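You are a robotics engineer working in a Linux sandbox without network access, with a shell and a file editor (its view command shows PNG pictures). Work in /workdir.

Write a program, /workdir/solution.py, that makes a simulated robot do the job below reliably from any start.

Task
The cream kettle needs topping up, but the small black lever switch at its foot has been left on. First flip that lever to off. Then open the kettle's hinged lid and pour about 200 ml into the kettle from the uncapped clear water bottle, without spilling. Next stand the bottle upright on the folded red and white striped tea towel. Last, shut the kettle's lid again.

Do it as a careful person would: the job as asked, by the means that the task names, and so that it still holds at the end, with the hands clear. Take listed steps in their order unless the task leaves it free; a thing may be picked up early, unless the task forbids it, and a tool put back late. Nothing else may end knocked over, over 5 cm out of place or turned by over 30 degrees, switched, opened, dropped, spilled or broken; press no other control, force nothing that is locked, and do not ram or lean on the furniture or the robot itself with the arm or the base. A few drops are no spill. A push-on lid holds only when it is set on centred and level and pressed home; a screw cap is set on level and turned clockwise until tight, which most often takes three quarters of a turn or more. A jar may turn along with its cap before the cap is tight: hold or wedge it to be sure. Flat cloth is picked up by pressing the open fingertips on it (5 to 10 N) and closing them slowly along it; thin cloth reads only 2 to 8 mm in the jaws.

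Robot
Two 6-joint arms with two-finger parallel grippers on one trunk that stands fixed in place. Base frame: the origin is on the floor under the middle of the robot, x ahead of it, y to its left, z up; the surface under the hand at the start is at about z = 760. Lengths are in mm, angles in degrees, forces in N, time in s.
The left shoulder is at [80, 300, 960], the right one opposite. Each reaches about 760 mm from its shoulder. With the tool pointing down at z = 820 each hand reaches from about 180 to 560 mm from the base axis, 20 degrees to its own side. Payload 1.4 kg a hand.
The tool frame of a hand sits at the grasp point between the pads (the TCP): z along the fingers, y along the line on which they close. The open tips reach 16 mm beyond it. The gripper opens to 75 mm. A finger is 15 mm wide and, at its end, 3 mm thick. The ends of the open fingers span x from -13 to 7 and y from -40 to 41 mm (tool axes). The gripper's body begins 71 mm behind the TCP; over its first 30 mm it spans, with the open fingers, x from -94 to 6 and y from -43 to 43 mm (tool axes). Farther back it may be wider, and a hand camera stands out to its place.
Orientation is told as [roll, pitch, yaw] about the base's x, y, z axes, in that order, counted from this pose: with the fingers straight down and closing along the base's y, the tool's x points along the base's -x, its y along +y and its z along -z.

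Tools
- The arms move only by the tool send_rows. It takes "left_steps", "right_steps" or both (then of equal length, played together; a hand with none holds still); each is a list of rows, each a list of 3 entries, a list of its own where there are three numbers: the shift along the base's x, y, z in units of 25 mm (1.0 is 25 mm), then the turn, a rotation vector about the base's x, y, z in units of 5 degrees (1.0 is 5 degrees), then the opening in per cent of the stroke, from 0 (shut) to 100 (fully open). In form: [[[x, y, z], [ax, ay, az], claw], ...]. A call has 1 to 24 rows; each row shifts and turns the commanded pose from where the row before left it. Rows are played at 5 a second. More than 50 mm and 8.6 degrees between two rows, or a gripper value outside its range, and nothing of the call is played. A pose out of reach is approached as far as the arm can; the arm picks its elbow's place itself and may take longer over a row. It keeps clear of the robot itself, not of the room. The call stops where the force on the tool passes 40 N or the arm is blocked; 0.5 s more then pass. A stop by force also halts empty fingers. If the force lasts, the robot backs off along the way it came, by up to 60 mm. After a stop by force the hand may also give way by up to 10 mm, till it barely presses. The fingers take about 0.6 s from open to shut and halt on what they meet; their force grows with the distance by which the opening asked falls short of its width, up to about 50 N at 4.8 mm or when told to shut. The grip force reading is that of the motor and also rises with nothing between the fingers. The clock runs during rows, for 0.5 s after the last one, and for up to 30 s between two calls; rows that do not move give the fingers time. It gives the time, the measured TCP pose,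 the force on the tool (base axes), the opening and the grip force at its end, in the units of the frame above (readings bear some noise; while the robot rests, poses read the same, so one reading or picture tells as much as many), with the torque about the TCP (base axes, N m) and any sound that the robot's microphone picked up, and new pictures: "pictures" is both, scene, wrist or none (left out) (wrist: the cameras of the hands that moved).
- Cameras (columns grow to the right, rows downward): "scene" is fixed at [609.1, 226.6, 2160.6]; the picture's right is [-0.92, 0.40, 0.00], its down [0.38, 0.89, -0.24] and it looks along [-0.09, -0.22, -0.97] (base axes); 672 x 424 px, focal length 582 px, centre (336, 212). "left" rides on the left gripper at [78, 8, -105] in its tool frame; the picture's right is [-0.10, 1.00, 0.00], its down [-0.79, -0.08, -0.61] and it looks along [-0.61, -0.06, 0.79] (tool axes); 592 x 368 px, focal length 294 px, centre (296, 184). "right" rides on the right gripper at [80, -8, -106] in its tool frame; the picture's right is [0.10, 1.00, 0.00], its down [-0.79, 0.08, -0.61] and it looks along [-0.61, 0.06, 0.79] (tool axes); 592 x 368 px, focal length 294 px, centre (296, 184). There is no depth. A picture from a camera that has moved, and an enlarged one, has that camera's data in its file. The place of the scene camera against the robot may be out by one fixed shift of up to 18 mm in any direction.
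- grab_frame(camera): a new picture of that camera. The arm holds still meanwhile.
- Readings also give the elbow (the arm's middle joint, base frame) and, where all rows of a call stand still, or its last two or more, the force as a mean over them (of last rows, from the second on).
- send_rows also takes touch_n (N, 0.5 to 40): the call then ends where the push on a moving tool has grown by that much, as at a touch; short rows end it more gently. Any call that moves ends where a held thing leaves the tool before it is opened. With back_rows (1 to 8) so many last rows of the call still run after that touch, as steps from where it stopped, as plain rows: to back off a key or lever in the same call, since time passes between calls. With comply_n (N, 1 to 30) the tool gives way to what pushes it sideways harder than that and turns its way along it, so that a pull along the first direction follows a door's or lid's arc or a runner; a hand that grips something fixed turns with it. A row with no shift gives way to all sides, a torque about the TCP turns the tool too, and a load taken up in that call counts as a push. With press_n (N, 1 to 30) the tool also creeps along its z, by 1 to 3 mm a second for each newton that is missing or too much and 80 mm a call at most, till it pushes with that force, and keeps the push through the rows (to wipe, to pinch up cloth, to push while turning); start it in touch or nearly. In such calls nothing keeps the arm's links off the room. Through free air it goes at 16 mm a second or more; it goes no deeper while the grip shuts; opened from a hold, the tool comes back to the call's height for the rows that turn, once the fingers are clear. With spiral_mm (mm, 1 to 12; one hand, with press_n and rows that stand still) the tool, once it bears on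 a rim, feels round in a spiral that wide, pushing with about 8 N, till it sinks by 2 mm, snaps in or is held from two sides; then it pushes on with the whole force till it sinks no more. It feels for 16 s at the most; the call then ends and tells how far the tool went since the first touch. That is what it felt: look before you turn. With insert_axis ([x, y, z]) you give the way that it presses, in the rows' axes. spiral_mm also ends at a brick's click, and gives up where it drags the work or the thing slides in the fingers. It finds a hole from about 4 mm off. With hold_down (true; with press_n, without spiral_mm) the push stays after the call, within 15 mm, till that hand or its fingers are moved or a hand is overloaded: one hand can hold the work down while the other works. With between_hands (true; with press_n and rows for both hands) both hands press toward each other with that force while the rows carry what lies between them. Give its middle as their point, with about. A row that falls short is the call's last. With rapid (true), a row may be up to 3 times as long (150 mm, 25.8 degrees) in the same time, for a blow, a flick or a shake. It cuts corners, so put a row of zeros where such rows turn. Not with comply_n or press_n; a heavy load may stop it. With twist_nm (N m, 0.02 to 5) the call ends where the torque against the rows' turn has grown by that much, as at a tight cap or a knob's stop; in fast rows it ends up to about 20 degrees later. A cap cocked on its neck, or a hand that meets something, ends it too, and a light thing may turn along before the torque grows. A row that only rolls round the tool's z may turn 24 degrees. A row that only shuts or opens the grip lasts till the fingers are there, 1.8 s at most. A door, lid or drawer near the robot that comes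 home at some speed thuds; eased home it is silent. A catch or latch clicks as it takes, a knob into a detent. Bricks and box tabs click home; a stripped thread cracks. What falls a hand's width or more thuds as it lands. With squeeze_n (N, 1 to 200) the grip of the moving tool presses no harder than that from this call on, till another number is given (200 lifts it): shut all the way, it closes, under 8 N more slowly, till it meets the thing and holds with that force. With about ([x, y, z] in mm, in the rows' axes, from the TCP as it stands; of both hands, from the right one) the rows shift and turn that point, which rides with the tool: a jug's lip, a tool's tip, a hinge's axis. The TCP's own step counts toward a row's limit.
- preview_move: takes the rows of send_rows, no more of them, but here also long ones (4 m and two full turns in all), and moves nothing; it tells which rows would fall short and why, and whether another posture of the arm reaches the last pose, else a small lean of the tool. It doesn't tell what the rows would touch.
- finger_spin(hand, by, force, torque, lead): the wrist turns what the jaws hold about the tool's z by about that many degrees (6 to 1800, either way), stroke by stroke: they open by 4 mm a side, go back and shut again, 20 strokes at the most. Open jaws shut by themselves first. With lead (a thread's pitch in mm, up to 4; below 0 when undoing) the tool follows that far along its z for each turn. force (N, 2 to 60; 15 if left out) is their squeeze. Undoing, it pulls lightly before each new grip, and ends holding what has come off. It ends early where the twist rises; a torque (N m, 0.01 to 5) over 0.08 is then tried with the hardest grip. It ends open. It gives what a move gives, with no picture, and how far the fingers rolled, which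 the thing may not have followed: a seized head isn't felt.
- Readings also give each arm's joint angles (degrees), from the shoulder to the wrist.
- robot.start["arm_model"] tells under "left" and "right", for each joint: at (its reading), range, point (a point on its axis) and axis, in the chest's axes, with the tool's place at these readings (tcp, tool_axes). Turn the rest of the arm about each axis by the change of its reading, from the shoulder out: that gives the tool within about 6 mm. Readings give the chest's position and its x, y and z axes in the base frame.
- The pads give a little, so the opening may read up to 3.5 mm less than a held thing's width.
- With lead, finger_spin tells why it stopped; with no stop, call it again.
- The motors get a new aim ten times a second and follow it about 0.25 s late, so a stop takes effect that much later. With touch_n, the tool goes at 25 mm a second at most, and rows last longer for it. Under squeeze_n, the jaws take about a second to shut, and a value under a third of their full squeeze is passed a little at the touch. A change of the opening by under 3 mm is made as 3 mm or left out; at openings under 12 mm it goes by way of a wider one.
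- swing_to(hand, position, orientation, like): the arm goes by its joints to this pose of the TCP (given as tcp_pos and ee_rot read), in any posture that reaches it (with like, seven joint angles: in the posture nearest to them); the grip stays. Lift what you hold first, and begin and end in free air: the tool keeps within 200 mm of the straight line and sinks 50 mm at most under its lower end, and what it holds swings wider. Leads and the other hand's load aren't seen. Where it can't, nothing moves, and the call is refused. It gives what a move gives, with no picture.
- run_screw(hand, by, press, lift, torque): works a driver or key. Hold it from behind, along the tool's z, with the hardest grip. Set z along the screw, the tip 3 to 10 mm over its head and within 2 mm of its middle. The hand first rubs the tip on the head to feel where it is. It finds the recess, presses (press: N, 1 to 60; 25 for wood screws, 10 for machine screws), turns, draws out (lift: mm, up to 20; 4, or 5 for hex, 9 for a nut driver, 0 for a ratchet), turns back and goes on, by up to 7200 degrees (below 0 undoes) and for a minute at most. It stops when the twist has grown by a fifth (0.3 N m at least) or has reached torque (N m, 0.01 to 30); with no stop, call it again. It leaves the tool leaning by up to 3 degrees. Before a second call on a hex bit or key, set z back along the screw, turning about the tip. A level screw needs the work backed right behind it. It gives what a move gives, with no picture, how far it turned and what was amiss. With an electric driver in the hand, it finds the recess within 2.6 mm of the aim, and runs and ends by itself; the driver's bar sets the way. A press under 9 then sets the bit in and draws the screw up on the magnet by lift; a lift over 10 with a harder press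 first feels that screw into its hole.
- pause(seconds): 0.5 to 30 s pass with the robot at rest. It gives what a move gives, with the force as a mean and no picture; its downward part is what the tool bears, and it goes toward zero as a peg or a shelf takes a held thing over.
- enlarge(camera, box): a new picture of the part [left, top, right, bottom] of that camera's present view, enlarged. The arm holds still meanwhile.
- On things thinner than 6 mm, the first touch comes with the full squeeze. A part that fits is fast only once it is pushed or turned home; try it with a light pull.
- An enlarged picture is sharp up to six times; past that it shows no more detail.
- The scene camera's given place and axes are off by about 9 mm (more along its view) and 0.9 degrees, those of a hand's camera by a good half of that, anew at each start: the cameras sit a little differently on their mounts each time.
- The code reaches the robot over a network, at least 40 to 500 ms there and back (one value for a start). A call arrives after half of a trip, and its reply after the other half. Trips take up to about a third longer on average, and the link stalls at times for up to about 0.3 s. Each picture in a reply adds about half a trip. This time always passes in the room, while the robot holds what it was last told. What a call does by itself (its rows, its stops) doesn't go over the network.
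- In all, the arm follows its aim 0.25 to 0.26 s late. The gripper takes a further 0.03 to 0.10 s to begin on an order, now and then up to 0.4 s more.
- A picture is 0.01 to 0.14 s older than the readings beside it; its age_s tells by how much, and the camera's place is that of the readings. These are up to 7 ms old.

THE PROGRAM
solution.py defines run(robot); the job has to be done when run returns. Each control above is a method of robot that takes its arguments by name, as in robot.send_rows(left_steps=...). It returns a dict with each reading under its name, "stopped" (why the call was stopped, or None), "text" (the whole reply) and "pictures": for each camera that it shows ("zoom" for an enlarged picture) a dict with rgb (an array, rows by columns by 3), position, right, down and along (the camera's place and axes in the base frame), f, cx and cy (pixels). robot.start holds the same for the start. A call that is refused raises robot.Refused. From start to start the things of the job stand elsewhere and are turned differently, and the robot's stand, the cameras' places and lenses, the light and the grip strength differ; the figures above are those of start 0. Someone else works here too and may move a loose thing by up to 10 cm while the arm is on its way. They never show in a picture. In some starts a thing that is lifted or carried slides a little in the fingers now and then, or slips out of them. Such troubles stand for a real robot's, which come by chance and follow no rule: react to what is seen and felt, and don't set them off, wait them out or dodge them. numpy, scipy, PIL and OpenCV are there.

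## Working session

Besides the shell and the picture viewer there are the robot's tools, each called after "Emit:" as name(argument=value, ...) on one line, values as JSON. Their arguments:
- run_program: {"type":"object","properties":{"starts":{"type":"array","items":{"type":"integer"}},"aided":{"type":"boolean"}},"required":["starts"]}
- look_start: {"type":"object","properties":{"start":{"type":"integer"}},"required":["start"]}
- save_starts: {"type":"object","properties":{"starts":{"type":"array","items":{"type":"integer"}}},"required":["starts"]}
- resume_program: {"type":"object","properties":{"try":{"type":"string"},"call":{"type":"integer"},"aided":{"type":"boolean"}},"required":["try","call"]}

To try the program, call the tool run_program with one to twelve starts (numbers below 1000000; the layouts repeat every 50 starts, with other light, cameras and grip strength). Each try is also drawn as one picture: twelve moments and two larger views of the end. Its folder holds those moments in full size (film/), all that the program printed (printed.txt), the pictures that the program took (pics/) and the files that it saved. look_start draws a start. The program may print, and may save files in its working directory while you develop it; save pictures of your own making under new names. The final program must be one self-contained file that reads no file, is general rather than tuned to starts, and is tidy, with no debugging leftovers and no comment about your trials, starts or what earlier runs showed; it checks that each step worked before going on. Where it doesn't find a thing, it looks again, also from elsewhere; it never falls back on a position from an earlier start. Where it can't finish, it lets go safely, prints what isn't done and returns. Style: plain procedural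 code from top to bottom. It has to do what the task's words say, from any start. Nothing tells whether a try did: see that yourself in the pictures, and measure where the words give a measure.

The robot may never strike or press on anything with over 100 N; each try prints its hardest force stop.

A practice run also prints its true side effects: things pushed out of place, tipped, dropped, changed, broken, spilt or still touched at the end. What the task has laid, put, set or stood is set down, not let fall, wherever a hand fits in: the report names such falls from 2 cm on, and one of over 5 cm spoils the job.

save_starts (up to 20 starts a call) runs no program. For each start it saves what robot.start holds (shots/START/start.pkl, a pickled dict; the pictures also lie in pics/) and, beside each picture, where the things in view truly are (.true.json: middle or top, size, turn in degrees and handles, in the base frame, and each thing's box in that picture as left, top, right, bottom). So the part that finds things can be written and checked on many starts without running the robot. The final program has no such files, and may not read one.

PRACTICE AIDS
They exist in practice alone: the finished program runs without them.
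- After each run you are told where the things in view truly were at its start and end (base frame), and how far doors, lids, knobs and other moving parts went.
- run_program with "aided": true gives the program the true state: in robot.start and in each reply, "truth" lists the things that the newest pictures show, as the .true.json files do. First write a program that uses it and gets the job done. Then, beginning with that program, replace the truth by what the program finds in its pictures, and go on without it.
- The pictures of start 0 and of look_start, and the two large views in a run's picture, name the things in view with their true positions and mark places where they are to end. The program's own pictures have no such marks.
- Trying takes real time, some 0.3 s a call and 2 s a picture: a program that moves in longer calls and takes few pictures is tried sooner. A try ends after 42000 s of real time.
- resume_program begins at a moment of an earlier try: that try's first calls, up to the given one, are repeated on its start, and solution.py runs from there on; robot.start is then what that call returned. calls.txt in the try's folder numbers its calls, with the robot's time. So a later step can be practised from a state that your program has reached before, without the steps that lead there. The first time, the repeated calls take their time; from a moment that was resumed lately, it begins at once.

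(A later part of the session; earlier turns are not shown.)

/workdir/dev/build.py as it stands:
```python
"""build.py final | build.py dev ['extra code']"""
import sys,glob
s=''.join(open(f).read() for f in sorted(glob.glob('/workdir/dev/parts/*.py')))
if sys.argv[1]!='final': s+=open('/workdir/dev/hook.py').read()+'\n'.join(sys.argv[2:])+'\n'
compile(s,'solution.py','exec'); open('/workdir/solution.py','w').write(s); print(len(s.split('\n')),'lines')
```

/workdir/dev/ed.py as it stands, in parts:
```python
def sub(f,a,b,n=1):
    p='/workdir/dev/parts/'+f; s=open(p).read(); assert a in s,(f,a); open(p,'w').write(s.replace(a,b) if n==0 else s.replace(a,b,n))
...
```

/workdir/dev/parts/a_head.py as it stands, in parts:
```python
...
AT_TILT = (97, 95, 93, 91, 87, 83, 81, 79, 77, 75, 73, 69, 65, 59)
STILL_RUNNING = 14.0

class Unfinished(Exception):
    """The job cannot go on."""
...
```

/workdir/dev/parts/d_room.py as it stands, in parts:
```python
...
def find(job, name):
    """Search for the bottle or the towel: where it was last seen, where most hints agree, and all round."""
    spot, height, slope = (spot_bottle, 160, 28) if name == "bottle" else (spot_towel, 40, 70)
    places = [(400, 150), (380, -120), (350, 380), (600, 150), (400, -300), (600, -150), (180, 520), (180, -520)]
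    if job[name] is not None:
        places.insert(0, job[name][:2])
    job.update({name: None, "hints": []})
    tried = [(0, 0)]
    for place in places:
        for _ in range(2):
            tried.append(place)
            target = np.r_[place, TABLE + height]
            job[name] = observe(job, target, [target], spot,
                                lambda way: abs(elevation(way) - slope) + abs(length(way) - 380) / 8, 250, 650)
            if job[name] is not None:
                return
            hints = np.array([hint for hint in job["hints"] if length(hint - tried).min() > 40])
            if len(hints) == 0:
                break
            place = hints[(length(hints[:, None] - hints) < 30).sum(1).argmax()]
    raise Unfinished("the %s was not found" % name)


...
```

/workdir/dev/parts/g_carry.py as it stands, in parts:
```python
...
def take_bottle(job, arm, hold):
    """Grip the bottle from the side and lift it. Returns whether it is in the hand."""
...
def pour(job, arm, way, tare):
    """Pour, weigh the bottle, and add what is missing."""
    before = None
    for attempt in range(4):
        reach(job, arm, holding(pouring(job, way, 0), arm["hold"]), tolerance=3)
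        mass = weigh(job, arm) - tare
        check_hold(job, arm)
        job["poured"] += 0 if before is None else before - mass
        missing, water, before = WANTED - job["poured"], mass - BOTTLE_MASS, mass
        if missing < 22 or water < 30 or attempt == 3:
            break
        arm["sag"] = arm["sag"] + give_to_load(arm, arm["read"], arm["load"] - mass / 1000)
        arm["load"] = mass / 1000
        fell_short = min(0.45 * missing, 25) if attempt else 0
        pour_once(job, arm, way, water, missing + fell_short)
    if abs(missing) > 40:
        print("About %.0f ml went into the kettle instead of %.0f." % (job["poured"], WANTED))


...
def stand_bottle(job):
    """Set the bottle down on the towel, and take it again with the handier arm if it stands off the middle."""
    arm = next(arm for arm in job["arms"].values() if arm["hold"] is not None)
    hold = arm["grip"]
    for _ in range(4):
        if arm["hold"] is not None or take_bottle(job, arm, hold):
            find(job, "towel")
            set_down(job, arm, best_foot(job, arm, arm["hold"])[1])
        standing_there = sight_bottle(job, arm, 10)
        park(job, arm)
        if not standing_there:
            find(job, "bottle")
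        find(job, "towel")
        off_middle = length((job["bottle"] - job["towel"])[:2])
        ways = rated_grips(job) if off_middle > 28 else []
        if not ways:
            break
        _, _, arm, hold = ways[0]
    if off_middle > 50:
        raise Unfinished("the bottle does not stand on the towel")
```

View /workdir/runs/034_start3/film.png

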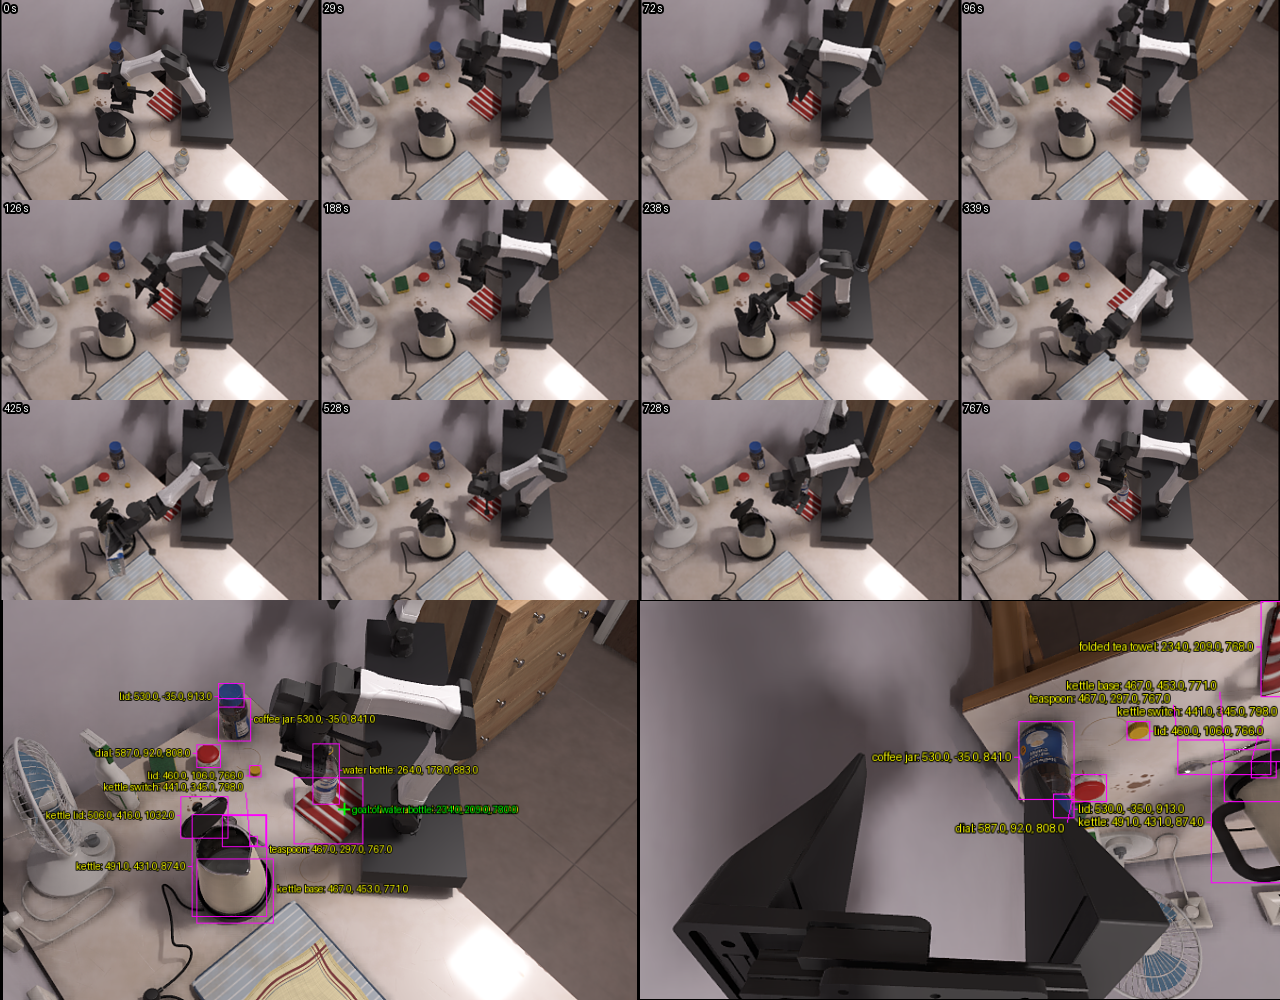

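```bash
cd /workdir/runs; for d in 02[5-9]_* 03*_*; do if grep -q " tip " $d/out.txt 2>/dev/null; then echo -n "$d: "; grep -E " weigh | tip " $d/out.txt | awk '{ if ($0 ~ / weigh /) printf "W%s ", $NF; else if ($NF>80) {for(i=1;i<=NF;i++) if ($i=="tip") printf "[%s] ", $(i+1)} }'; echo; fi; done | grep "\[" ; grep -E "check_hold|MISS|set_fingers|plan_" 034_start32/out.txt | cut -c1-200
```

```text
025_start20: W441 [74.8->89.3] [89.6->45.0] W232 
025_start21: W433 [75.3->89.7] [89.9->45.0] W237 
025_start37: W360 [55.0->78.8] [78.8->93.3] [93.4->45.0] W83 
025_start4: W432 [75.4->89.7] [89.8->45.0] W232 
025_start43: W465 [73.3->88.3] [88.2->45.0] W336 [79.8->88.3] [88.0->45.0] W292 [81.7->88.3] [88.3->45.0] W272 
025_start47: W444 [74.7->89.2] [89.3->45.0] W244 
027_start16: W24 W466 [74.8->89.3] [89.3->45.0] W272 
027_start2: W40 W12 W452 [55.0->75.0] [75.0->89.4] [89.6->45.0] W232 
027_start22: W18 W461 [74.8->89.3] [89.6->45.0] W271 
027_start35: W1 W445 [74.7->89.2] [89.4->45.0] W238 
027_start41: W27 W467 [55.0->74.9] [74.9->89.4] [90.1->45.0] W240 
027_start6: W24 W461 [75.1->89.5] [89.7->45.0] W266 
027_start7: W13 W448 [75.2->89.6] [90.3->45.0] W259 
029_start17: W11 W467 [76.3->88.0->82.0] W292 [83.8->88.5->82.5] W260 
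029_start2: W8 W432 [78.1->89.4->83.4] W242 
029_start46: W5 W444 [77.3->88.7->82.7] W259 
034_start11: W5 W445 [77.3->88.7->82.7] W265 
034_start17: W23 W481 [76.2->87.9->81.9] W311 [83.5->88.5->82.5] W264 
034_start3: W59 W505 [76.8->88.4->82.4] W364 [82.9->89.5->83.5] W317 
034_start32: W45 W464 [78.3->89.6->83.6] W262 
034_start4: W25 W462 [77.4->88.8->82.8] W283 
034_start43: W8 W461 [76.5->88.1->82.1] W271 
 94- 94   255 plan_hook ('right', (30, 33, 90))
105-106   278 set_fingers (25.5, 11.4)
106-107   280 set_fingers (18.0, 19.3)
122-122   313 plan_lid ('right', -95, array([5, 0, 6]), 14.0)
129-130   331 set_fingers (22.0, 50.7)
146-146   370 plan_lid ('left', -160, array([ 1,  0, -4]), 24.0)
154-155   391 set_fingers (22.6, 51.6)
157-157   398 plan_lid ('right', -80, array([0., 0., 0.]), 82.0)
165-170   422 reach MISS [-1.2  0.8 -5.8]
189-189   467 plan_lid ('right', -95, array([5, 0, 6]), 14.0)
197-198   486 set_fingers (22.0, 51.6)
212-212   519 plan_lid ('left', -155, array([ 1,  0, -4]), 24.0)
220-221   541 set_fingers (22.6, 50.6)
223-223   547 plan_lid ('right', -80, array([0., 0., 0.]), 82.0)
235-236   572 set_fingers (11.6, 51.0)
257-257   630 plan_bottle ('left', array([86.5,  0. , 27.5]), array([414.6, -90. ,  75. ]))
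284-285   690 set_fingers (57.4, 10.7)
285-286   691 set_fingers (56.5, 13.6)
289-290   702 check_hold [112.2  -2.   35.4] [-53.9   0.3 -19.4] Berr [11.1 -6.9  0.9] tilt 0.7/1 gap 55.7
305-306   736 check_hold [112.3  -2.2  35.2] [-53.9   0.3 -19.3] Berr [ 9.5 -9.   1.4] tilt 0.9/2 gap 55.7
324-325   787 check_hold [112.3   0.4  32.8] [-53.3  -0.5 -20.9] Berr [11.4 -7.   6.3] tilt 3.8/4 gap 54.2
329-330   800 check_hold [112.3   0.4  32.8] [-53.3  -0.5 -20.9] Berr [  9.7 -12.4  10.7] tilt 0.0/1 gap 53.6
355-355   856 plan_lid ('right', -100, array([0., 0., 0.]), 22.0)
362-367   880 reach MISS [-0.5 -0.3  8.4]
380-380   908 plan_lid ('right', -100, array([0., 0., 0.]), 22.0)
389-390   928 set_fingers (11.6, 50.9)
407-407   976 plan_lid ('right', -100, array([6, 0, 6]), 1)
417-418   998 set_fingers (21.8, 50.3)
```

```bash
cd /workdir/dev; cp -r parts parts_ctx9; cat ed.py; python3 - <<'E'
from ed import *
sub('d_room','''    """Search for the bottle or the towel: where it was last seen, where most hints agree, and all round."""
    spot, height, slope = (spot_bottle, 160, 28) if name == "bottle" else (spot_towel, 40, 70)
    places = [(400, 150), (380, -120), (350, 380), (600, 150), (400, -300), (600, -150), (180, 520), (180, -520)]
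    if job[name] is not None:
        places.insert(0, job[name][:2])
''','''    """Search for the bottle or the towel: where it was last seen, where most hints agree, and all round.

    The towel can come to be hidden by the bottle or by the arm that holds it; then its last sighting stands.
    """
    spot, height, slope = (spot_bottle, 160, 28) if name == "bottle" else (spot_towel, 40, 70)
    places = [(400, 150), (380, -120), (350, 380), (600, 150), (400, -300), (600, -150), (180, 520), (180, -520)]
    last_seen = job[name]
    if last_seen is not None:
        places.insert(0, last_seen[:2])
''')
sub('d_room','''    raise Unfinished("the %s was not found" % name)
''','''    if name == "bottle" or last_seen is None:
        raise Unfinished("the %s was not found" % name)
    job[name] = last_seen
''')
sub('g_carry','''    hold = arm["grip"]
    for _ in range(4):
        if arm["hold"] is not None or take_bottle(job, arm, hold):
            find(job, "towel")
''','''    hold = arm["grip"]
    find(job, "towel")
    for _ in range(4):
        if arm["hold"] is not None or take_bottle(job, arm, hold):
''')
sub('a_head','STILL_RUNNING = 14.0','STILL_RUNNING = 25.0')
E
python3 build.py dev
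```

```text
def sub(f,a,b,n=1):
    p='/workdir/dev/parts/'+f; s=open(p).read(); assert a in s,(f,a); open(p,'w').write(s.replace(a,b) if n==0 else s.replace(a,b,n))
def put(f,name,new):
    """replace top-level function `name` (new may be '' or several functions)"""
    import re
    p='/workdir/dev/parts/'+f; s=open(p).read(); m=re.search(r'^def %s\(.*?(?=^def |^# ----|\Z)'%name,s,re.S|re.M); assert m,name
    tail=s[m.end():]; new=new.strip('\n')
    open(p,'w').write(s[:m.start()]+(new+('\n\n\n' if tail else '\n') if new else '')+tail)
1833 linesTraceback (most recent call last):
  File "<stdin>", line 2, in <module>
  File "/workdir/dev/ed.py", line 2, in sub
    p='/workdir/dev/parts/'+f; s=open(p).read(); assert a in s,(f,a); open(p,'w').write(s.replace(a,b) if n==0 else s.replace(a,b,n))
                                 ~~~~^^^
FileNotFoundError: [Errno 2] No such file or directory: '/workdir/dev/parts/d_room'
```

```bash
cd /workdir/dev; python3 - <<'E'
from ed import *
sub('d_room.py','''    """Search for the bottle or the towel: where it was last seen, where most hints agree, and all round."""
    spot, height, slope = (spot_bottle, 160, 28) if name == "bottle" else (spot_towel, 40, 70)
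    places = [(400, 150), (380, -120), (350, 380), (600, 150), (400, -300), (600, -150), (180, 520), (180, -520)]
    if job[name] is not None:
        places.insert(0, job[name][:2])
''','''    """Search for the bottle or the towel: where it was last seen, where most hints agree, and all round.

    The towel can come to be hidden by the bottle or by the arm that holds it; then its last sighting stands.
    """
    spot, height, slope = (spot_bottle, 160, 28) if name == "bottle" else (spot_towel, 40, 70)
    places = [(400, 150), (380, -120), (350, 380), (600, 150), (400, -300), (600, -150), (180, 520), (180, -520)]
    last_seen = job[name]
    if last_seen is not None:
        places.insert(0, last_seen[:2])
''')
sub('d_room.py','''    raise Unfinished("the %s was not found" % name)
''','''    if name == "bottle" or last_seen is None:
        raise Unfinished("the %s was not found" % name)
    job[name] = last_seen
''')
sub('g_carry.py','''    hold = arm["grip"]
    for _ in range(4):
        if arm["hold"] is not None or take_bottle(job, arm, hold):
            find(job, "towel")
''','''    hold = arm["grip"]
    find(job, "towel")
    for _ in range(4):
        if arm["hold"] is not None or take_bottle(job, arm, hold):
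''')
sub('a_head.py','STILL_RUNNING = 14.0','STILL_RUNNING = 25.0')
sub('g_carry.py','fell_short = min(0.45 * missing, 25) if attempt else 0','fell_short = np.clip(0.5 * missing - 12, 0, 20) if attempt else 0')
E
python3 build.py dev; df -h /workdir | tail -1
```

```text
1839 lines
/dev/vda        252G  2.4G   79G   3% /
```

Emit:
run_program(starts=[5,8,14,18,23,24])

```text
start 5: the program ran to its end; ended at 722 s after 300 calls; force stops 0; side effects: none; picture: runs/035_start5/film.png
truly, at the start (base frame, mm): kettle switch middle [554.0, -165.0, 789.0], turned to 14.0 degrees (shut 0.0, open 14.0); kettle lid middle [651.0, -113.0, 975.0], turned to -0.0 degrees (shut 0.0, open 82.0); water bottle middle [504.0, 159.0, 866.0], turned 92.0 degrees; kettle middle [650.0, -141.0, 874.0], turned -90.0 degrees; folded tea towel middle [326.0, -114.0, 768.0], turned 74.0 degrees; lid middle [400.0, -350.0, 766.0], turned -90.0 degrees; dial middle [480.0, -450.0, 808.0], turned to 0.0 degrees (shut 0.0, open 355.0); teaspoon middle [540.0, -220.0, 767.0], turned -78.0 degrees; kitchen timer middle [480.0, -450.0, 777.0], turned -90.0 degrees; lid middle [350.0, -500.0, 913.0], turned -90.0 degrees; coffee jar middle [350.0, -500.0, 841.0], turned -90.0 degrees; sponge middle [590.0, -510.0, 776.0]; kettle base middle [650.0, -110.0, 771.0], turned -90.0 degrees; table ironing board middle [715.0, 250.0, 768.0], turned -90.0 degrees; creased handkerchief middle [718.0, 247.0, 777.0], its own corners [[576.0, 385.0, 778.0], [578.0, 126.0, 780.0], [843.0, 120.0, 777.0], [841.0, 379.0, 781.0]], 100% lying open; mobile phone middle [575.0, 575.0, 765.0], turned 76.0 degrees
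truly, at the end (base frame, mm): kettle switch middle [554.0, -161.0, 798.0], turned to 0.0 degrees (shut 0.0, open 14.0); kettle lid middle [652.0, -111.0, 975.0], turned to -0.0 degrees (shut 0.0, open 82.0); water bottle middle [322.0, -120.0, 883.0], turned 125.0 degrees; kettle middle [651.0, -139.0, 874.0], turned -91.0 degrees; folded tea towel middle [326.0, -114.0, 768.0], turned 74.0 degrees; lid middle [350.0, -500.0, 913.0], turned -90.0 degrees; coffee jar middle [350.0, -500.0, 841.0], turned -90.0 degrees; lid middle [400.0, -350.0, 766.0], turned -90.0 degrees; dial middle [480.0, -450.0, 808.0], turned to 0.0 degrees (shut 0.0, open 355.0); kitchen timer middle [480.0, -450.0, 777.0], turned -90.0 degrees; teaspoon middle [540.0, -220.0, 767.0], turned -78.0 degrees
truly, parts that move: kettle switch turns from 0 (shut) to 14 (open) degrees: 14 at the start, -0 to 14 on the way, 0 at the end; kettle lid turns from 0 (shut) to 82 (open) degrees: -0 at the start, -0 to 81.9 on the way, -0 at the end; dial turns from 0 (shut) to 355 (open) degrees: 0 at the start, 0 to 0 on the way, 0 at the end; spray bottle trigger turns from 0 (shut) to 20 (open) degrees: -0 at the start, -0 to -0 on the way, -0 at the end; desk fan vanes turns from 0 (shut) to 180 (open) degrees: 0 at the start, 0 to 0 on the way, 0 at the end; desk fan speed dial turns from 0 (shut) to 120 (open) degrees: 0 at the start, 0 to 0 on the way, 0 at the end
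Done; about 187 ml were poured.

start 8: the program ran to its end; ended at 650 s after 277 calls; force stops 0; side effects: none; picture: runs/035_start8/film.png
truly, at the start (base frame, mm): kettle switch middle [604.0, -115.0, 789.0], turned to 14.0 degrees (shut 0.0, open 14.0); kettle lid middle [701.0, -63.0, 975.0], turned to -0.0 degrees (shut 0.0, open 82.0); water bottle middle [453.0, 167.0, 866.0], turned -134.0 degrees; kettle middle [700.0, -91.0, 874.0], turned -90.0 degrees; folded tea towel middle [418.0, -34.0, 768.0], turned 23.0 degrees; lid middle [450.0, -300.0, 766.0], turned -90.0 degrees; lid middle [400.0, -450.0, 913.0], turned -90.0 degrees; coffee jar middle [400.0, -450.0, 841.0], turned -90.0 degrees; dial middle [530.0, -400.0, 808.0], turned to 0.0 degrees (shut 0.0, open 355.0); kitchen timer middle [530.0, -400.0, 777.0], turned -90.0 degrees; teaspoon middle [590.0, -170.0, 767.0], turned -78.0 degrees; sponge middle [640.0, -460.0, 776.0]; creased handkerchief middle [768.0, 297.0, 777.0], its own corners [[626.0, 435.0, 778.0], [628.0, 176.0, 780.0], [893.0, 170.0, 777.0], [891.0, 429.0, 781.0]], 100% lying open; table ironing board middle [765.0, 300.0, 768.0], turned -90.0 degrees; spray bottle trigger middle [764.0, -424.0, 985.0], turned to -0.0 degrees (shut 0.0, open 20.0); kettle base middle [700.0, -60.0, 771.0], turned -90.0 degrees
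truly, at the end (base frame, mm): kettle switch middle [603.0, -111.0, 798.0], turned to 0.0 degrees (shut 0.0, open 14.0); kettle lid middle [702.0, -62.0, 975.0], turned to -0.0 degrees (shut 0.0, open 82.0); water bottle middle [420.0, -45.0, 883.0], turned -128.0 degrees; kettle middle [701.0, -90.0, 874.0], turned -92.0 degrees; folded tea towel middle [418.0, -34.0, 768.0], turned 23.0 degrees; lid middle [400.0, -450.0, 913.0], turned -90.0 degrees; coffee jar middle [400.0, -450.0, 841.0], turned -90.0 degrees; lid middle [450.0, -300.0, 766.0], turned -90.0 degrees; dial middle [530.0, -400.0, 808.0], turned to 0.0 degrees (shut 0.0, open 355.0); kitchen timer middle [530.0, -400.0, 777.0], turned -90.0 degrees
truly, parts that move: kettle switch turns from 0 (shut) to 14 (open) degrees: 14 at the start, -0 to 14 on the way, 0 at the end; kettle lid turns from 0 (shut) to 82 (open) degrees: -0 at the start, -0 to 82 on the way, -0 at the end; dial turns from 0 (shut) to 355 (open) degrees: 0 at the start, 0 to 0 on the way, 0 at the end; spray bottle trigger turns from 0 (shut) to 20 (open) degrees: -0 at the start, -0 to -0 on the way, -0 at the end; desk fan speed dial turns from 0 (shut) to 120 (open) degrees: 0 at the start, 0 to 0 on the way, 0 at the end; desk fan vanes turns from 0 (shut) to 180 (open) degrees: 0 at the start, 0 to 0 on the way, 0 at the end
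Done; about 194 ml were poured.

start 14: the program ran to its end; ended at 727 s after 301 calls; force stops 0; side effects: none; picture: runs/035_start14/film.png
truly, at the start (base frame, mm): kettle switch middle [554.0, -115.0, 789.0], turned to 14.0 degrees (shut 0.0, open 14.0); kettle lid middle [651.0, -63.0, 975.0], turned to -0.0 degrees (shut 0.0, open 82.0); water bottle middle [425.0, 92.0, 866.0], turned -147.0 degrees; kettle middle [650.0, -91.0, 874.0], turned -90.0 degrees; folded tea towel middle [336.0, -122.0, 768.0], turned 65.0 degrees; lid middle [400.0, -300.0, 766.0], turned -90.0 degrees; dial middle [480.0, -400.0, 808.0], turned to 0.0 degrees (shut 0.0, open 355.0); lid middle [350.0, -450.0, 913.0], turned -90.0 degrees; coffee jar middle [350.0, -450.0, 841.0], turned -90.0 degrees; kitchen timer middle [480.0, -400.0, 777.0], turned -90.0 degrees; teaspoon middle [540.0, -170.0, 767.0], turned -78.0 degrees; sponge middle [590.0, -460.0, 776.0]; creased handkerchief middle [718.0, 297.0, 777.0], its own corners [[576.0, 435.0, 778.0], [578.0, 176.0, 780.0], [843.0, 170.0, 777.0], [841.0, 429.0, 781.0]], 100% lying open; table ironing board middle [715.0, 300.0, 768.0], turned -90.0 degrees; spray bottle trigger middle [714.0, -424.0, 985.0], turned to -0.0 degrees (shut 0.0, open 20.0); spray bottle middle [720.0, -460.0, 895.0], turned -80.0 degrees
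truly, at the end (base frame, mm): kettle switch middle [555.0, -112.0, 798.0], turned to 0.0 degrees (shut 0.0, open 14.0); kettle lid middle [653.0, -61.0, 975.0], turned to -0.0 degrees (shut 0.0, open 82.0); water bottle middle [332.0, -129.0, 883.0], turned -120.0 degrees; kettle middle [652.0, -89.0, 874.0], turned -91.0 degrees; folded tea towel middle [336.0, -122.0, 768.0], turned 65.0 degrees; lid middle [350.0, -450.0, 913.0], turned -90.0 degrees; coffee jar middle [350.0, -450.0, 841.0], turned -90.0 degrees; lid middle [400.0, -300.0, 766.0], turned -90.0 degrees; dial middle [480.0, -400.0, 808.0], turned to 0.0 degrees (shut 0.0, open 355.0); kitchen timer middle [480.0, -400.0, 777.0], turned -90.0 degrees; teaspoon middle [540.0, -170.0, 767.0], turned -78.0 degrees
truly, parts that move: kettle switch turns from 0 (shut) to 14 (open) degrees: 14 at the start, -0 to 14 on the way, 0 at the end; kettle lid turns from 0 (shut) to 82 (open) degrees: -0 at the start, -0 to 82 on the way, -0 at the end; dial turns from 0 (shut) to 355 (open) degrees: 0 at the start, 0 to 0 on the way, 0 at the end; spray bottle trigger turns from 0 (shut) to 20 (open) degrees: -0 at the start, -0 to -0 on the way, -0 at the end; desk fan speed dial turns from 0 (shut) to 120 (open) degrees: 0 at the start, 0 to 0 on the way, 0 at the end; desk fan vanes turns from 0 (shut) to 180 (open) degrees: 0 at the start, 0 to 0 on the way, 0 at the end
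Done; about 196 ml were poured.

start 18: the program ran to its end; ended at 678 s after 283 calls; force stops 0; side effects: none; picture: runs/035_start18/film.png
truly, at the start (base frame, mm): kettle switch middle [554.0, -115.0, 789.0], turned to 14.0 degrees (shut 0.0, open 14.0); kettle lid middle [651.0, -63.0, 975.0], turned to -0.0 degrees (shut 0.0, open 82.0); water bottle middle [362.0, 99.0, 866.0], turned -148.0 degrees; kettle middle [650.0, -91.0, 874.0], turned -90.0 degrees; folded tea towel middle [337.0, -141.0, 768.0], turned 121.0 degrees; lid middle [400.0, -300.0, 766.0], turned -90.0 degrees; dial middle [480.0, -400.0, 808.0], turned to 0.0 degrees (shut 0.0, open 355.0); lid middle [350.0, -450.0, 913.0], turned -90.0 degrees; coffee jar middle [350.0, -450.0, 841.0], turned -90.0 degrees; kitchen timer middle [480.0, -400.0, 777.0], turned -90.0 degrees; teaspoon middle [540.0, -170.0, 767.0], turned -78.0 degrees; sponge middle [590.0, -460.0, 776.0]; creased handkerchief middle [718.0, 297.0, 777.0], its own corners [[576.0, 435.0, 778.0], [578.0, 176.0, 780.0], [843.0, 170.0, 777.0], [841.0, 429.0, 781.0]], 100% lying open; table ironing board middle [715.0, 300.0, 768.0], turned -90.0 degrees; spray bottle trigger middle [714.0, -424.0, 985.0], turned to -0.0 degrees (shut 0.0, open 20.0); spray bottle middle [720.0, -460.0, 895.0], turned -80.0 degrees
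truly, at the end (base frame, mm): kettle switch middle [553.0, -114.0, 798.0], turned to 0.0 degrees (shut 0.0, open 14.0); kettle lid middle [651.0, -63.0, 975.0], turned to -0.0 degrees (shut 0.0, open 82.0); water bottle middle [332.0, -145.0, 883.0], turned -120.0 degrees; kettle middle [650.0, -91.0, 874.0], turned -90.0 degrees; folded tea towel middle [337.0, -141.0, 768.0], turned 121.0 degrees; lid middle [350.0, -450.0, 913.0], turned -90.0 degrees; coffee jar middle [350.0, -450.0, 841.0], turned -90.0 degrees; lid middle [400.0, -300.0, 766.0], turned -90.0 degrees; dial middle [480.0, -400.0, 808.0], turned to 0.0 degrees (shut 0.0, open 355.0); kitchen timer middle [480.0, -400.0, 777.0], turned -90.0 degrees; teaspoon middle [540.0, -170.0, 767.0], turned -78.0 degrees; spray bottle trigger middle [714.0, -424.0, 985.0], turned to -0.0 degrees (shut 0.0, open 20.0); sponge middle [590.0, -460.0, 776.0]
truly, parts that move: kettle switch turns from 0 (shut) to 14 (open) degrees: 14 at the start, -0 to 14 on the way, 0 at the end; kettle lid turns from 0 (shut) to 82 (open) degrees: -0 at the start, -0 to 82 on the way, -0 at the end; dial turns from 0 (shut) to 355 (open) degrees: 0 at the start, 0 to 0 on the way, 0 at the end; spray bottle trigger turns from 0 (shut) to 20 (open) degrees: -0 at the start, -0 to -0 on the way, -0 at the end; desk fan speed dial turns from 0 (shut) to 120 (open) degrees: 0 at the start, 0 to 0 on the way, 0 at the end; desk fan vanes turns from 0 (shut) to 180 (open) degrees: 0 at the start, 0 to 0 on the way, 0 at the end
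Done; about 193 ml were poured.

start 23: the program ran to its end; ended at 741 s after 282 calls; force stops 0; side effects: none; picture: runs/035_start23/film.png
truly, at the start (base frame, mm): kettle switch middle [604.0, -115.0, 789.0], turned to 14.0 degrees (shut 0.0, open 14.0); kettle lid middle [701.0, -63.0, 975.0], turned to -0.0 degrees (shut 0.0, open 82.0); water bottle middle [478.0, 167.0, 866.0], turned 87.0 degrees; kettle middle [700.0, -91.0, 874.0], turned -90.0 degrees; folded tea towel middle [368.0, 2.0, 768.0], turned -154.0 degrees; lid middle [450.0, -300.0, 766.0], turned -90.0 degrees; lid middle [400.0, -450.0, 913.0], turned -90.0 degrees; coffee jar middle [400.0, -450.0, 841.0], turned -90.0 degrees; dial middle [530.0, -400.0, 808.0], turned to 0.0 degrees (shut 0.0, open 355.0); kitchen timer middle [530.0, -400.0, 777.0], turned -90.0 degrees; teaspoon middle [590.0, -170.0, 767.0], turned -78.0 degrees; sponge middle [640.0, -460.0, 776.0]; table ironing board middle [765.0, 300.0, 768.0], turned -90.0 degrees; creased handkerchief middle [768.0, 297.0, 777.0], its own corners [[626.0, 435.0, 778.0], [628.0, 176.0, 780.0], [893.0, 170.0, 777.0], [891.0, 429.0, 781.0]], 100% lying open; kettle base middle [700.0, -60.0, 771.0], turned -90.0 degrees; spray bottle middle [770.0, -460.0, 895.0], turned -80.0 degrees
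truly, at the end (base frame, mm): kettle switch middle [607.0, -109.0, 798.0], turned to 0.0 degrees (shut 0.0, open 14.0); kettle lid middle [706.0, -59.0, 975.0], turned to -0.0 degrees (shut 0.0, open 82.0); water bottle middle [366.0, -11.0, 883.0], turned 105.0 degrees; kettle middle [704.0, -87.0, 874.0], turned -91.0 degrees; folded tea towel middle [368.0, 2.0, 768.0], turned -154.0 degrees; lid middle [400.0, -450.0, 913.0], turned -90.0 degrees; coffee jar middle [400.0, -450.0, 841.0], turned -90.0 degrees; lid middle [450.0, -300.0, 766.0], turned -90.0 degrees; dial middle [530.0, -400.0, 808.0], turned to 0.0 degrees (shut 0.0, open 355.0); kitchen timer middle [530.0, -400.0, 777.0], turned -90.0 degrees
truly, parts that move: kettle switch turns from 0 (shut) to 14 (open) degrees: 14 at the start, -0 to 14 on the way, 0 at the end; kettle lid turns from 0 (shut) to 82 (open) degrees: -0 at the start, -0 to 82 on the way, -0 at the end; dial turns from 0 (shut) to 355 (open) degrees: 0 at the start, 0 to 0 on the way, 0 at the end; spray bottle trigger turns from 0 (shut) to 20 (open) degrees: -0 at the start, -0 to -0 on the way, -0 at the end; desk fan speed dial turns from 0 (shut) to 120 (open) degrees: 0 at the start, 0 to 0 on the way, 0 at the end; desk fan vanes turns from 0 (shut) to 180 (open) degrees: 0 at the start, 0 to 0 on the way, 0 at the end
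Done; about 183 ml were poured.

start 24: the program ran to its end; ended at 704 s after 309 calls; force stops 0; side effects: none; picture: runs/035_start24/film.png
truly, at the start (base frame, mm): kettle switch middle [554.0, -65.0, 789.0], turned to 14.0 degrees (shut 0.0, open 14.0); kettle lid middle [651.0, -13.0, 975.0], turned to -0.0 degrees (shut 0.0, open 82.0); water bottle middle [355.0, 248.0, 866.0], turned 42.0 degrees; kettle middle [650.0, -41.0, 874.0], turned -90.0 degrees; folded tea towel middle [379.0, -12.0, 768.0], turned -65.0 degrees; lid middle [350.0, -400.0, 913.0], turned -90.0 degrees; coffee jar middle [350.0, -400.0, 841.0], turned -90.0 degrees; dial middle [480.0, -350.0, 808.0], turned to 0.0 degrees (shut 0.0, open 355.0); lid middle [400.0, -250.0, 766.0], turned -90.0 degrees; kitchen timer middle [480.0, -350.0, 777.0], turned -90.0 degrees; sponge middle [590.0, -410.0, 776.0]; teaspoon middle [540.0, -120.0, 767.0], turned -78.0 degrees; creased handkerchief middle [718.0, 347.0, 777.0], its own corners [[576.0, 485.0, 778.0], [578.0, 226.0, 780.0], [843.0, 220.0, 777.0], [841.0, 479.0, 781.0]], 100% lying open; spray bottle trigger middle [714.0, -374.0, 985.0], turned to -0.0 degrees (shut 0.0, open 20.0); table ironing board middle [715.0, 350.0, 768.0], turned -90.0 degrees; spray bottle middle [720.0, -410.0, 895.0], turned -80.0 degrees
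truly, at the end (base frame, mm): kettle switch middle [552.0, -60.0, 798.0], turned to 0.0 degrees (shut 0.0, open 14.0); kettle lid middle [651.0, -11.0, 975.0], turned to -0.0 degrees (shut 0.0, open 82.0); water bottle middle [380.0, -6.0, 883.0], turned 34.0 degrees; kettle middle [650.0, -39.0, 874.0], turned -92.0 degrees; folded tea towel middle [379.0, -12.0, 768.0], turned -65.0 degrees; lid middle [350.0, -400.0, 913.0], turned -90.0 degrees; coffee jar middle [350.0, -400.0, 841.0], turned -90.0 degrees; lid middle [400.0, -250.0, 766.0], turned -90.0 degrees; dial middle [480.0, -350.0, 808.0], turned to 0.0 degrees (shut 0.0, open 355.0); kitchen timer middle [480.0, -350.0, 777.0], turned -90.0 degrees; teaspoon middle [540.0, -120.0, 767.0], turned -78.0 degrees
truly, parts that move: kettle switch turns from 0 (shut) to 14 (open) degrees: 14 at the start, -0 to 14 on the way, 0 at the end; kettle lid turns from 0 (shut) to 82 (open) degrees: -0 at the start, -0 to 82 on the way, -0 at the end; dial turns from 0 (shut) to 355 (open) degrees: 0 at the start, 0 to 0 on the way, 0 at the end; spray bottle trigger turns from 0 (shut) to 20 (open) degrees: -0 at the start, -0 to -0 on the way, -0 at the end; desk fan vanes turns from 0 (shut) to 180 (open) degrees: 0 at the start, 0 to 0 on the way, 0 at the end; desk fan speed dial turns from 0 (shut) to 120 (open) degrees: 0 at the start, 0 to 0 on the way, 0 at the end
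Done; about 188 ml were poured.
```

```bash
cd /workdir/runs; for d in 035_*; do echo "== $d"; grep -E "MISS| ! |False|plan_|check_hold|weigh|calls" $d/out.txt | cut -c1-110 | awk '{$1="";print}' | tr '\n' ';' | cut -c1-900; echo; done; cat ../dev/t58.py
```

```text
== 035_start14
 63 send_rows None ['left hand out of reach, approached as far as the arm can: row 9 (row 9: joint 5 at it; 278 plan_hook ('right', (20, 33, -90)); 112 send_rows None ['heard: click']; 329 plan_lid ('right', -80, array([6, 0, 6]), 82.0); 428 plan_bottle ('right', array([86.5, 0. , 27.5]), array([302.6, 75. , 75. ])); 458 weigh 20; 492 check_hold [85.2 1. 27.6] [-53.5 0. -20.5] gap 56.4; 522 weigh 451; 522 check_hold [85.5 -2.1 27.4] [-53.5 -0.1 -20.5] gap 56.4; 572 weigh 255; 572 check_hold [86.8 1.2 25.9] [-53.6 0.2 -20.3] gap 56.4; 594 check_hold [85.7 -0.4 27.7] [-53.4 -0.1 -20.7] gap 56.4; 650 plan_lid ('right', -90, array([6, 0, 6]), 1); 288 send_rows None ['heard: click']; 301 real 1882 cpu 40;

== 035_start18
 84 218 plan_hook ('right', (20, 33, -90)); 96 send_rows None ['heard: click']; 274 plan_lid ('right', -80, array([6, 0, 6]), 82.0); 372 plan_bottle ('right', array([86.5, 0. , 27.5]), array([302.9, 60. , 60. ])); 401 weigh 21; 436 check_hold [85.4 2.1 27.6] [-53.4 -0.2 -20.7] gap 57.6; 465 weigh 455; 465 check_hold [85.2 1.4 28.1] [-53.4 0.5 -20.9] gap 57.6; 511 weigh 262; 511 check_hold [84.8 1.7 28.5] [-53.3 0. -21.1] gap 57.6; 538 check_hold [86.4 1.5 26.7] [-53.6 0. -20.2] gap 57.6; 594 plan_lid ('right', -90, array([6, 0, 6]), 1); 270 send_rows None ['heard: click']; 283 real 1824 cpu 38;

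== 035_start23
 80 218 plan_hook ('right', (20, 33, 90)); 94 send_rows None ['heard: click']; 294 plan_lid ('right', -80, array([6, 0, 6]), 82.0); 405 plan_bottle ('right', array([86.5, 0. , 27.5]), array([302.5, 90. , 75. ])); 436 weigh 17; 479 check_hold [87. 1.3 27.3] [-53.6 0.2 -20.3] gap 56.0; 517 weigh 466; 517 check_hold [86.6 1.6 27.8] [-53.5 0.1 -20.6] gap 56.0; 565 weigh 283; 565 check_hold [85.9 1.8 28.5] [-53.4 0. -20.9] gap 56.0; 582 check_hold [85.6 1.9 28.8] [-53.3 -0.1 -20.9] gap 56.0; 648 plan_lid ('right', -80, array([6, 0, 6]), 1); 271 send_rows None ['heard: click']; 282 real 1889 cpu 36;

== 035_start24
 88 228 plan_hook ('right', (20, 33, -90)); 102 send_rows None ['heard: click']; 289 plan_lid ('right', -80, array([6, 0, 6]), 82.0); 383 plan_bottle ('left', array([86.5, 0. , 27.5]), array([279.3, 90. , 75. ])); 416 weigh 9; 453 check_hold [85.7 -0.3 28.4] [-53.3 -0.2 -21. ] gap 57.7; 481 weigh 445; 481 check_hold [84.6 -0.2 29.4] [-53.1 -0.2 -21.5] gap 57.7; 527 weigh 257; 527 check_hold [85.9 0.2 28.2] [-53.2 -0.5 -21.3] gap 57.7; 543 check_hold [85.8 0.8 28.1] [-53.4 -0.4 -20.7] gap 57.7; 600 plan_lid ('right', -75, array([6, 0, 6]), 1); 621 grip_lid (False, 0.0); 653 plan_lid ('right', -75, array([6, 0, 6]), 1); 298 send_rows None ['heard: click']; 309 real 1786 cpu 38;

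== 035_start5
 96 240 plan_hook ('right', (20, 33, -90)); 110 send_rows None ['heard: click']; 305 plan_lid ('right', -80, array([6, 0, 6]), 82.0); 408 plan_bottle ('right', array([86.5, 0. , 27.5]), array([302.8, 60. , 60. ])); 440 weigh 24; 478 check_hold [86.4 -1.3 28.7] [-53.4 0.1 -20.7] gap 56.2; 511 weigh 453; 511 check_hold [86. 0.6 29.3] [-53.2 0.6 -21.3] gap 56.2; 560 weigh 266; 560 check_hold [88.8 0.6 27.8] [-53.5 0.8 -20.4] gap 56.2; 584 check_hold [90.7 -2.7 29. ] [-53.4 0.9 -20.6] gap 56.2; 645 plan_lid ('right', -80, array([6, 0, 6]), 1); 289 send_rows None ['heard: click']; 300 real 1876 cpu 38;

== 035_start8
 85 214 plan_hook ('right', (20, 33, -90)); 97 send_rows None ['heard: click']; 272 plan_lid ('right', -80, array([6, 0, 6]), 82.0); 369 plan_bottle ('right', array([86.5, 0. , 27.5]), array([303.7, 90. , 75. ])); 398 weigh 22; 430 check_hold [85. 2. 29.2] [-53.5 0.1 -20.5] gap 58.0; 460 weigh 453; 460 check_hold [86.2 2.3 27.8] [-53.8 -0. -19.8] gap 58.0; 504 weigh 259; 504 check_hold [84.6 2.2 29.7] [-53.5 -0.1 -20.6] gap 58.0; 525 check_hold [84.6 1.7 30.3] [-53.2 0.3 -21.2] gap 58.0; 584 plan_lid ('right', -75, array([6, 0, 6]), 1); 266 send_rows None ['heard: click']; 268 send_rows None ["right hand out of reach, approached as far as the arm can: row 1 (row 1: the arm can; 277 real 1800 cpu 36;

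# water level before / after, rectified on the plane through the bottle's axis
from dv import *
def strips(run):
    got={}
    for n,job,arm,v,T in views(run):
        b=T.get('water bottle') or None
        if v['f']<330 or arm['hold'] is not None or job['bottle'] is not None and False: continue
        e=v['camera'][0]; ray=v['camera'][1]@np.r_[(np.array(v['rgb'].shape[1::-1])/2-v['centre'])/v['f'],1]
        key='after' if job['poured']>0 else 'before'
        cand=[h for h in job['hints']]
        lev=TABLE+(17 if key=='after' else 0)
        t=(lev+130-e[2])/ray[2]
        if not 150<t<700: continue
        aim=e+t*ray
        if job['kettle'] is not None and length((aim-job['kettle'][0])[:2])<150: continue
        p,sh=fit_bottle(v,(aim-130*UP,rz(bearing(aim-e))),[25,8,3,.5,.5,0])
        el=-elevation(aim-e)
        if sh[0]>.4 and sh[1]+sh[2]>.25 and (key not in got or abs(el-25)<got[key][0]): got[key]=(abs(el-25),v,p)
    out=[]
    for key in('before','after'):
        if key not in got: out.append(np.zeros((645,240,3),np.uint8)); continue
        _,v,p=got[key]; side=np.cross(UP,unit((p[0]-v['camera'][0])*[1,1,0]))
        u,z=np.meshgrid(np.arange(240)/3-40,215-np.arange(645)/3)
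        im=sample(v['rgb'],pixels(v,v['camera'],p[0]+u[...,None]*side+z[...,None]*p[1][:,2])); im=np.clip((im-im.mean())*1.6+140,0,255).astype(np.uint8).copy()
        for h in range(0,215,5):
            y=int((215-h)*3); cv2.line(im,(0,y),(14 if h%10==0 else 7,y),(255,0,0),1); cv2.line(im,(239,y),(225 if h%10==0 else 232,y),(255,0,0),1)
            if h%20==0: cv2.putText(im,str(h),(0,y-2),0,.35,(200,0,0),1)
        cv2.putText(im,run[4:]+' '+key,(30,15),0,.5,(0,120,0),2); out.append(im)
    return out
ims=sum([strips(r) for r in sys.argv[1:]],[]); tile(ims,6,240)
```

View /workdir/runs/035_start23/film.png

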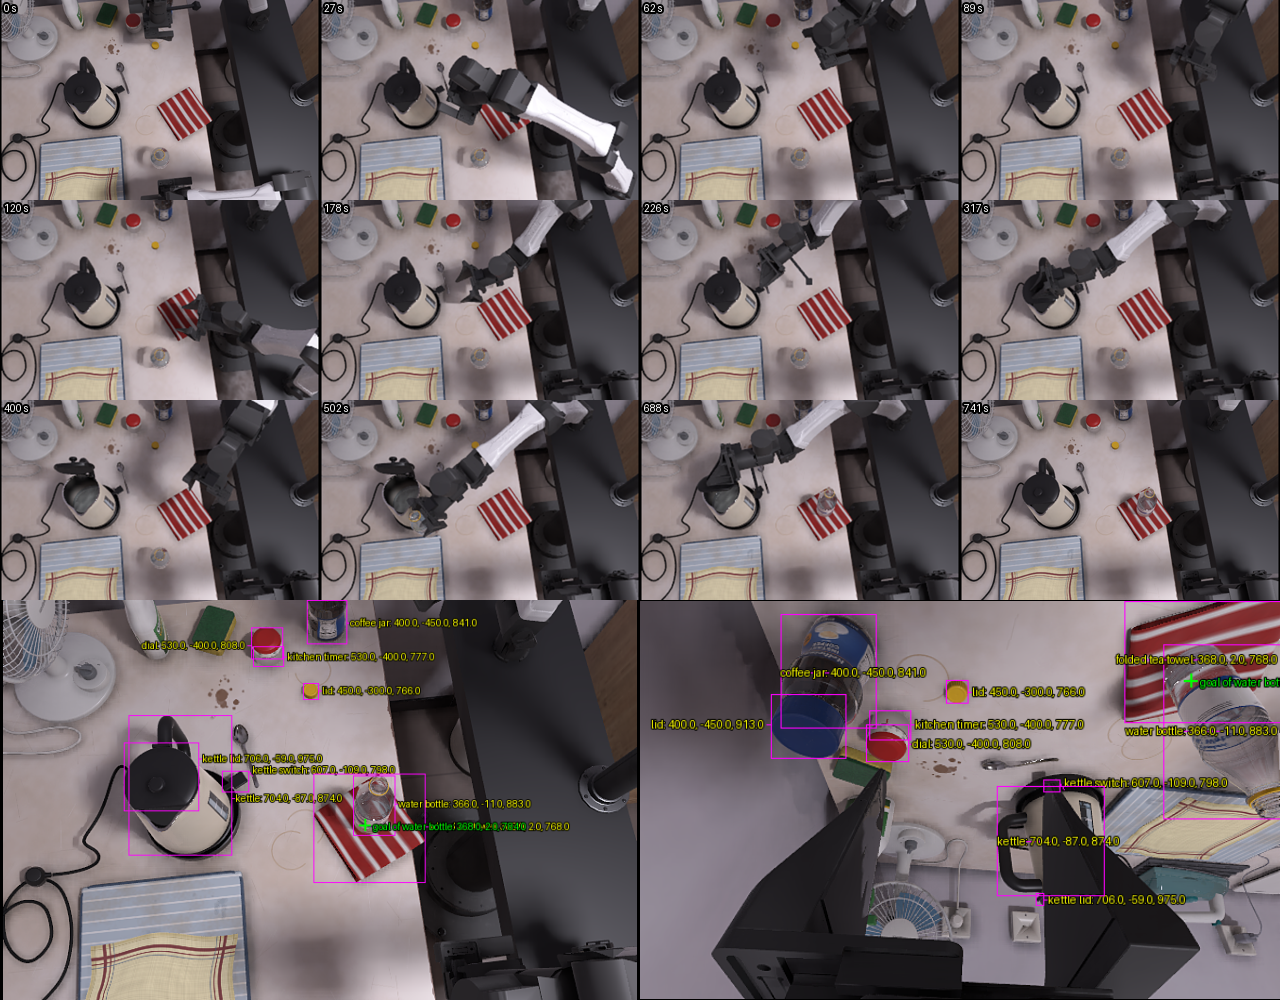

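```bash
cd /workdir/dev; export OMP_NUM_THREADS=1; time python3 t58.py 035_start5 035_start8 035_start14 035_start18 035_start23 035_start24
```

```text
real	0m13.517s
user	0m12.739s
sys	0m1.101s
```

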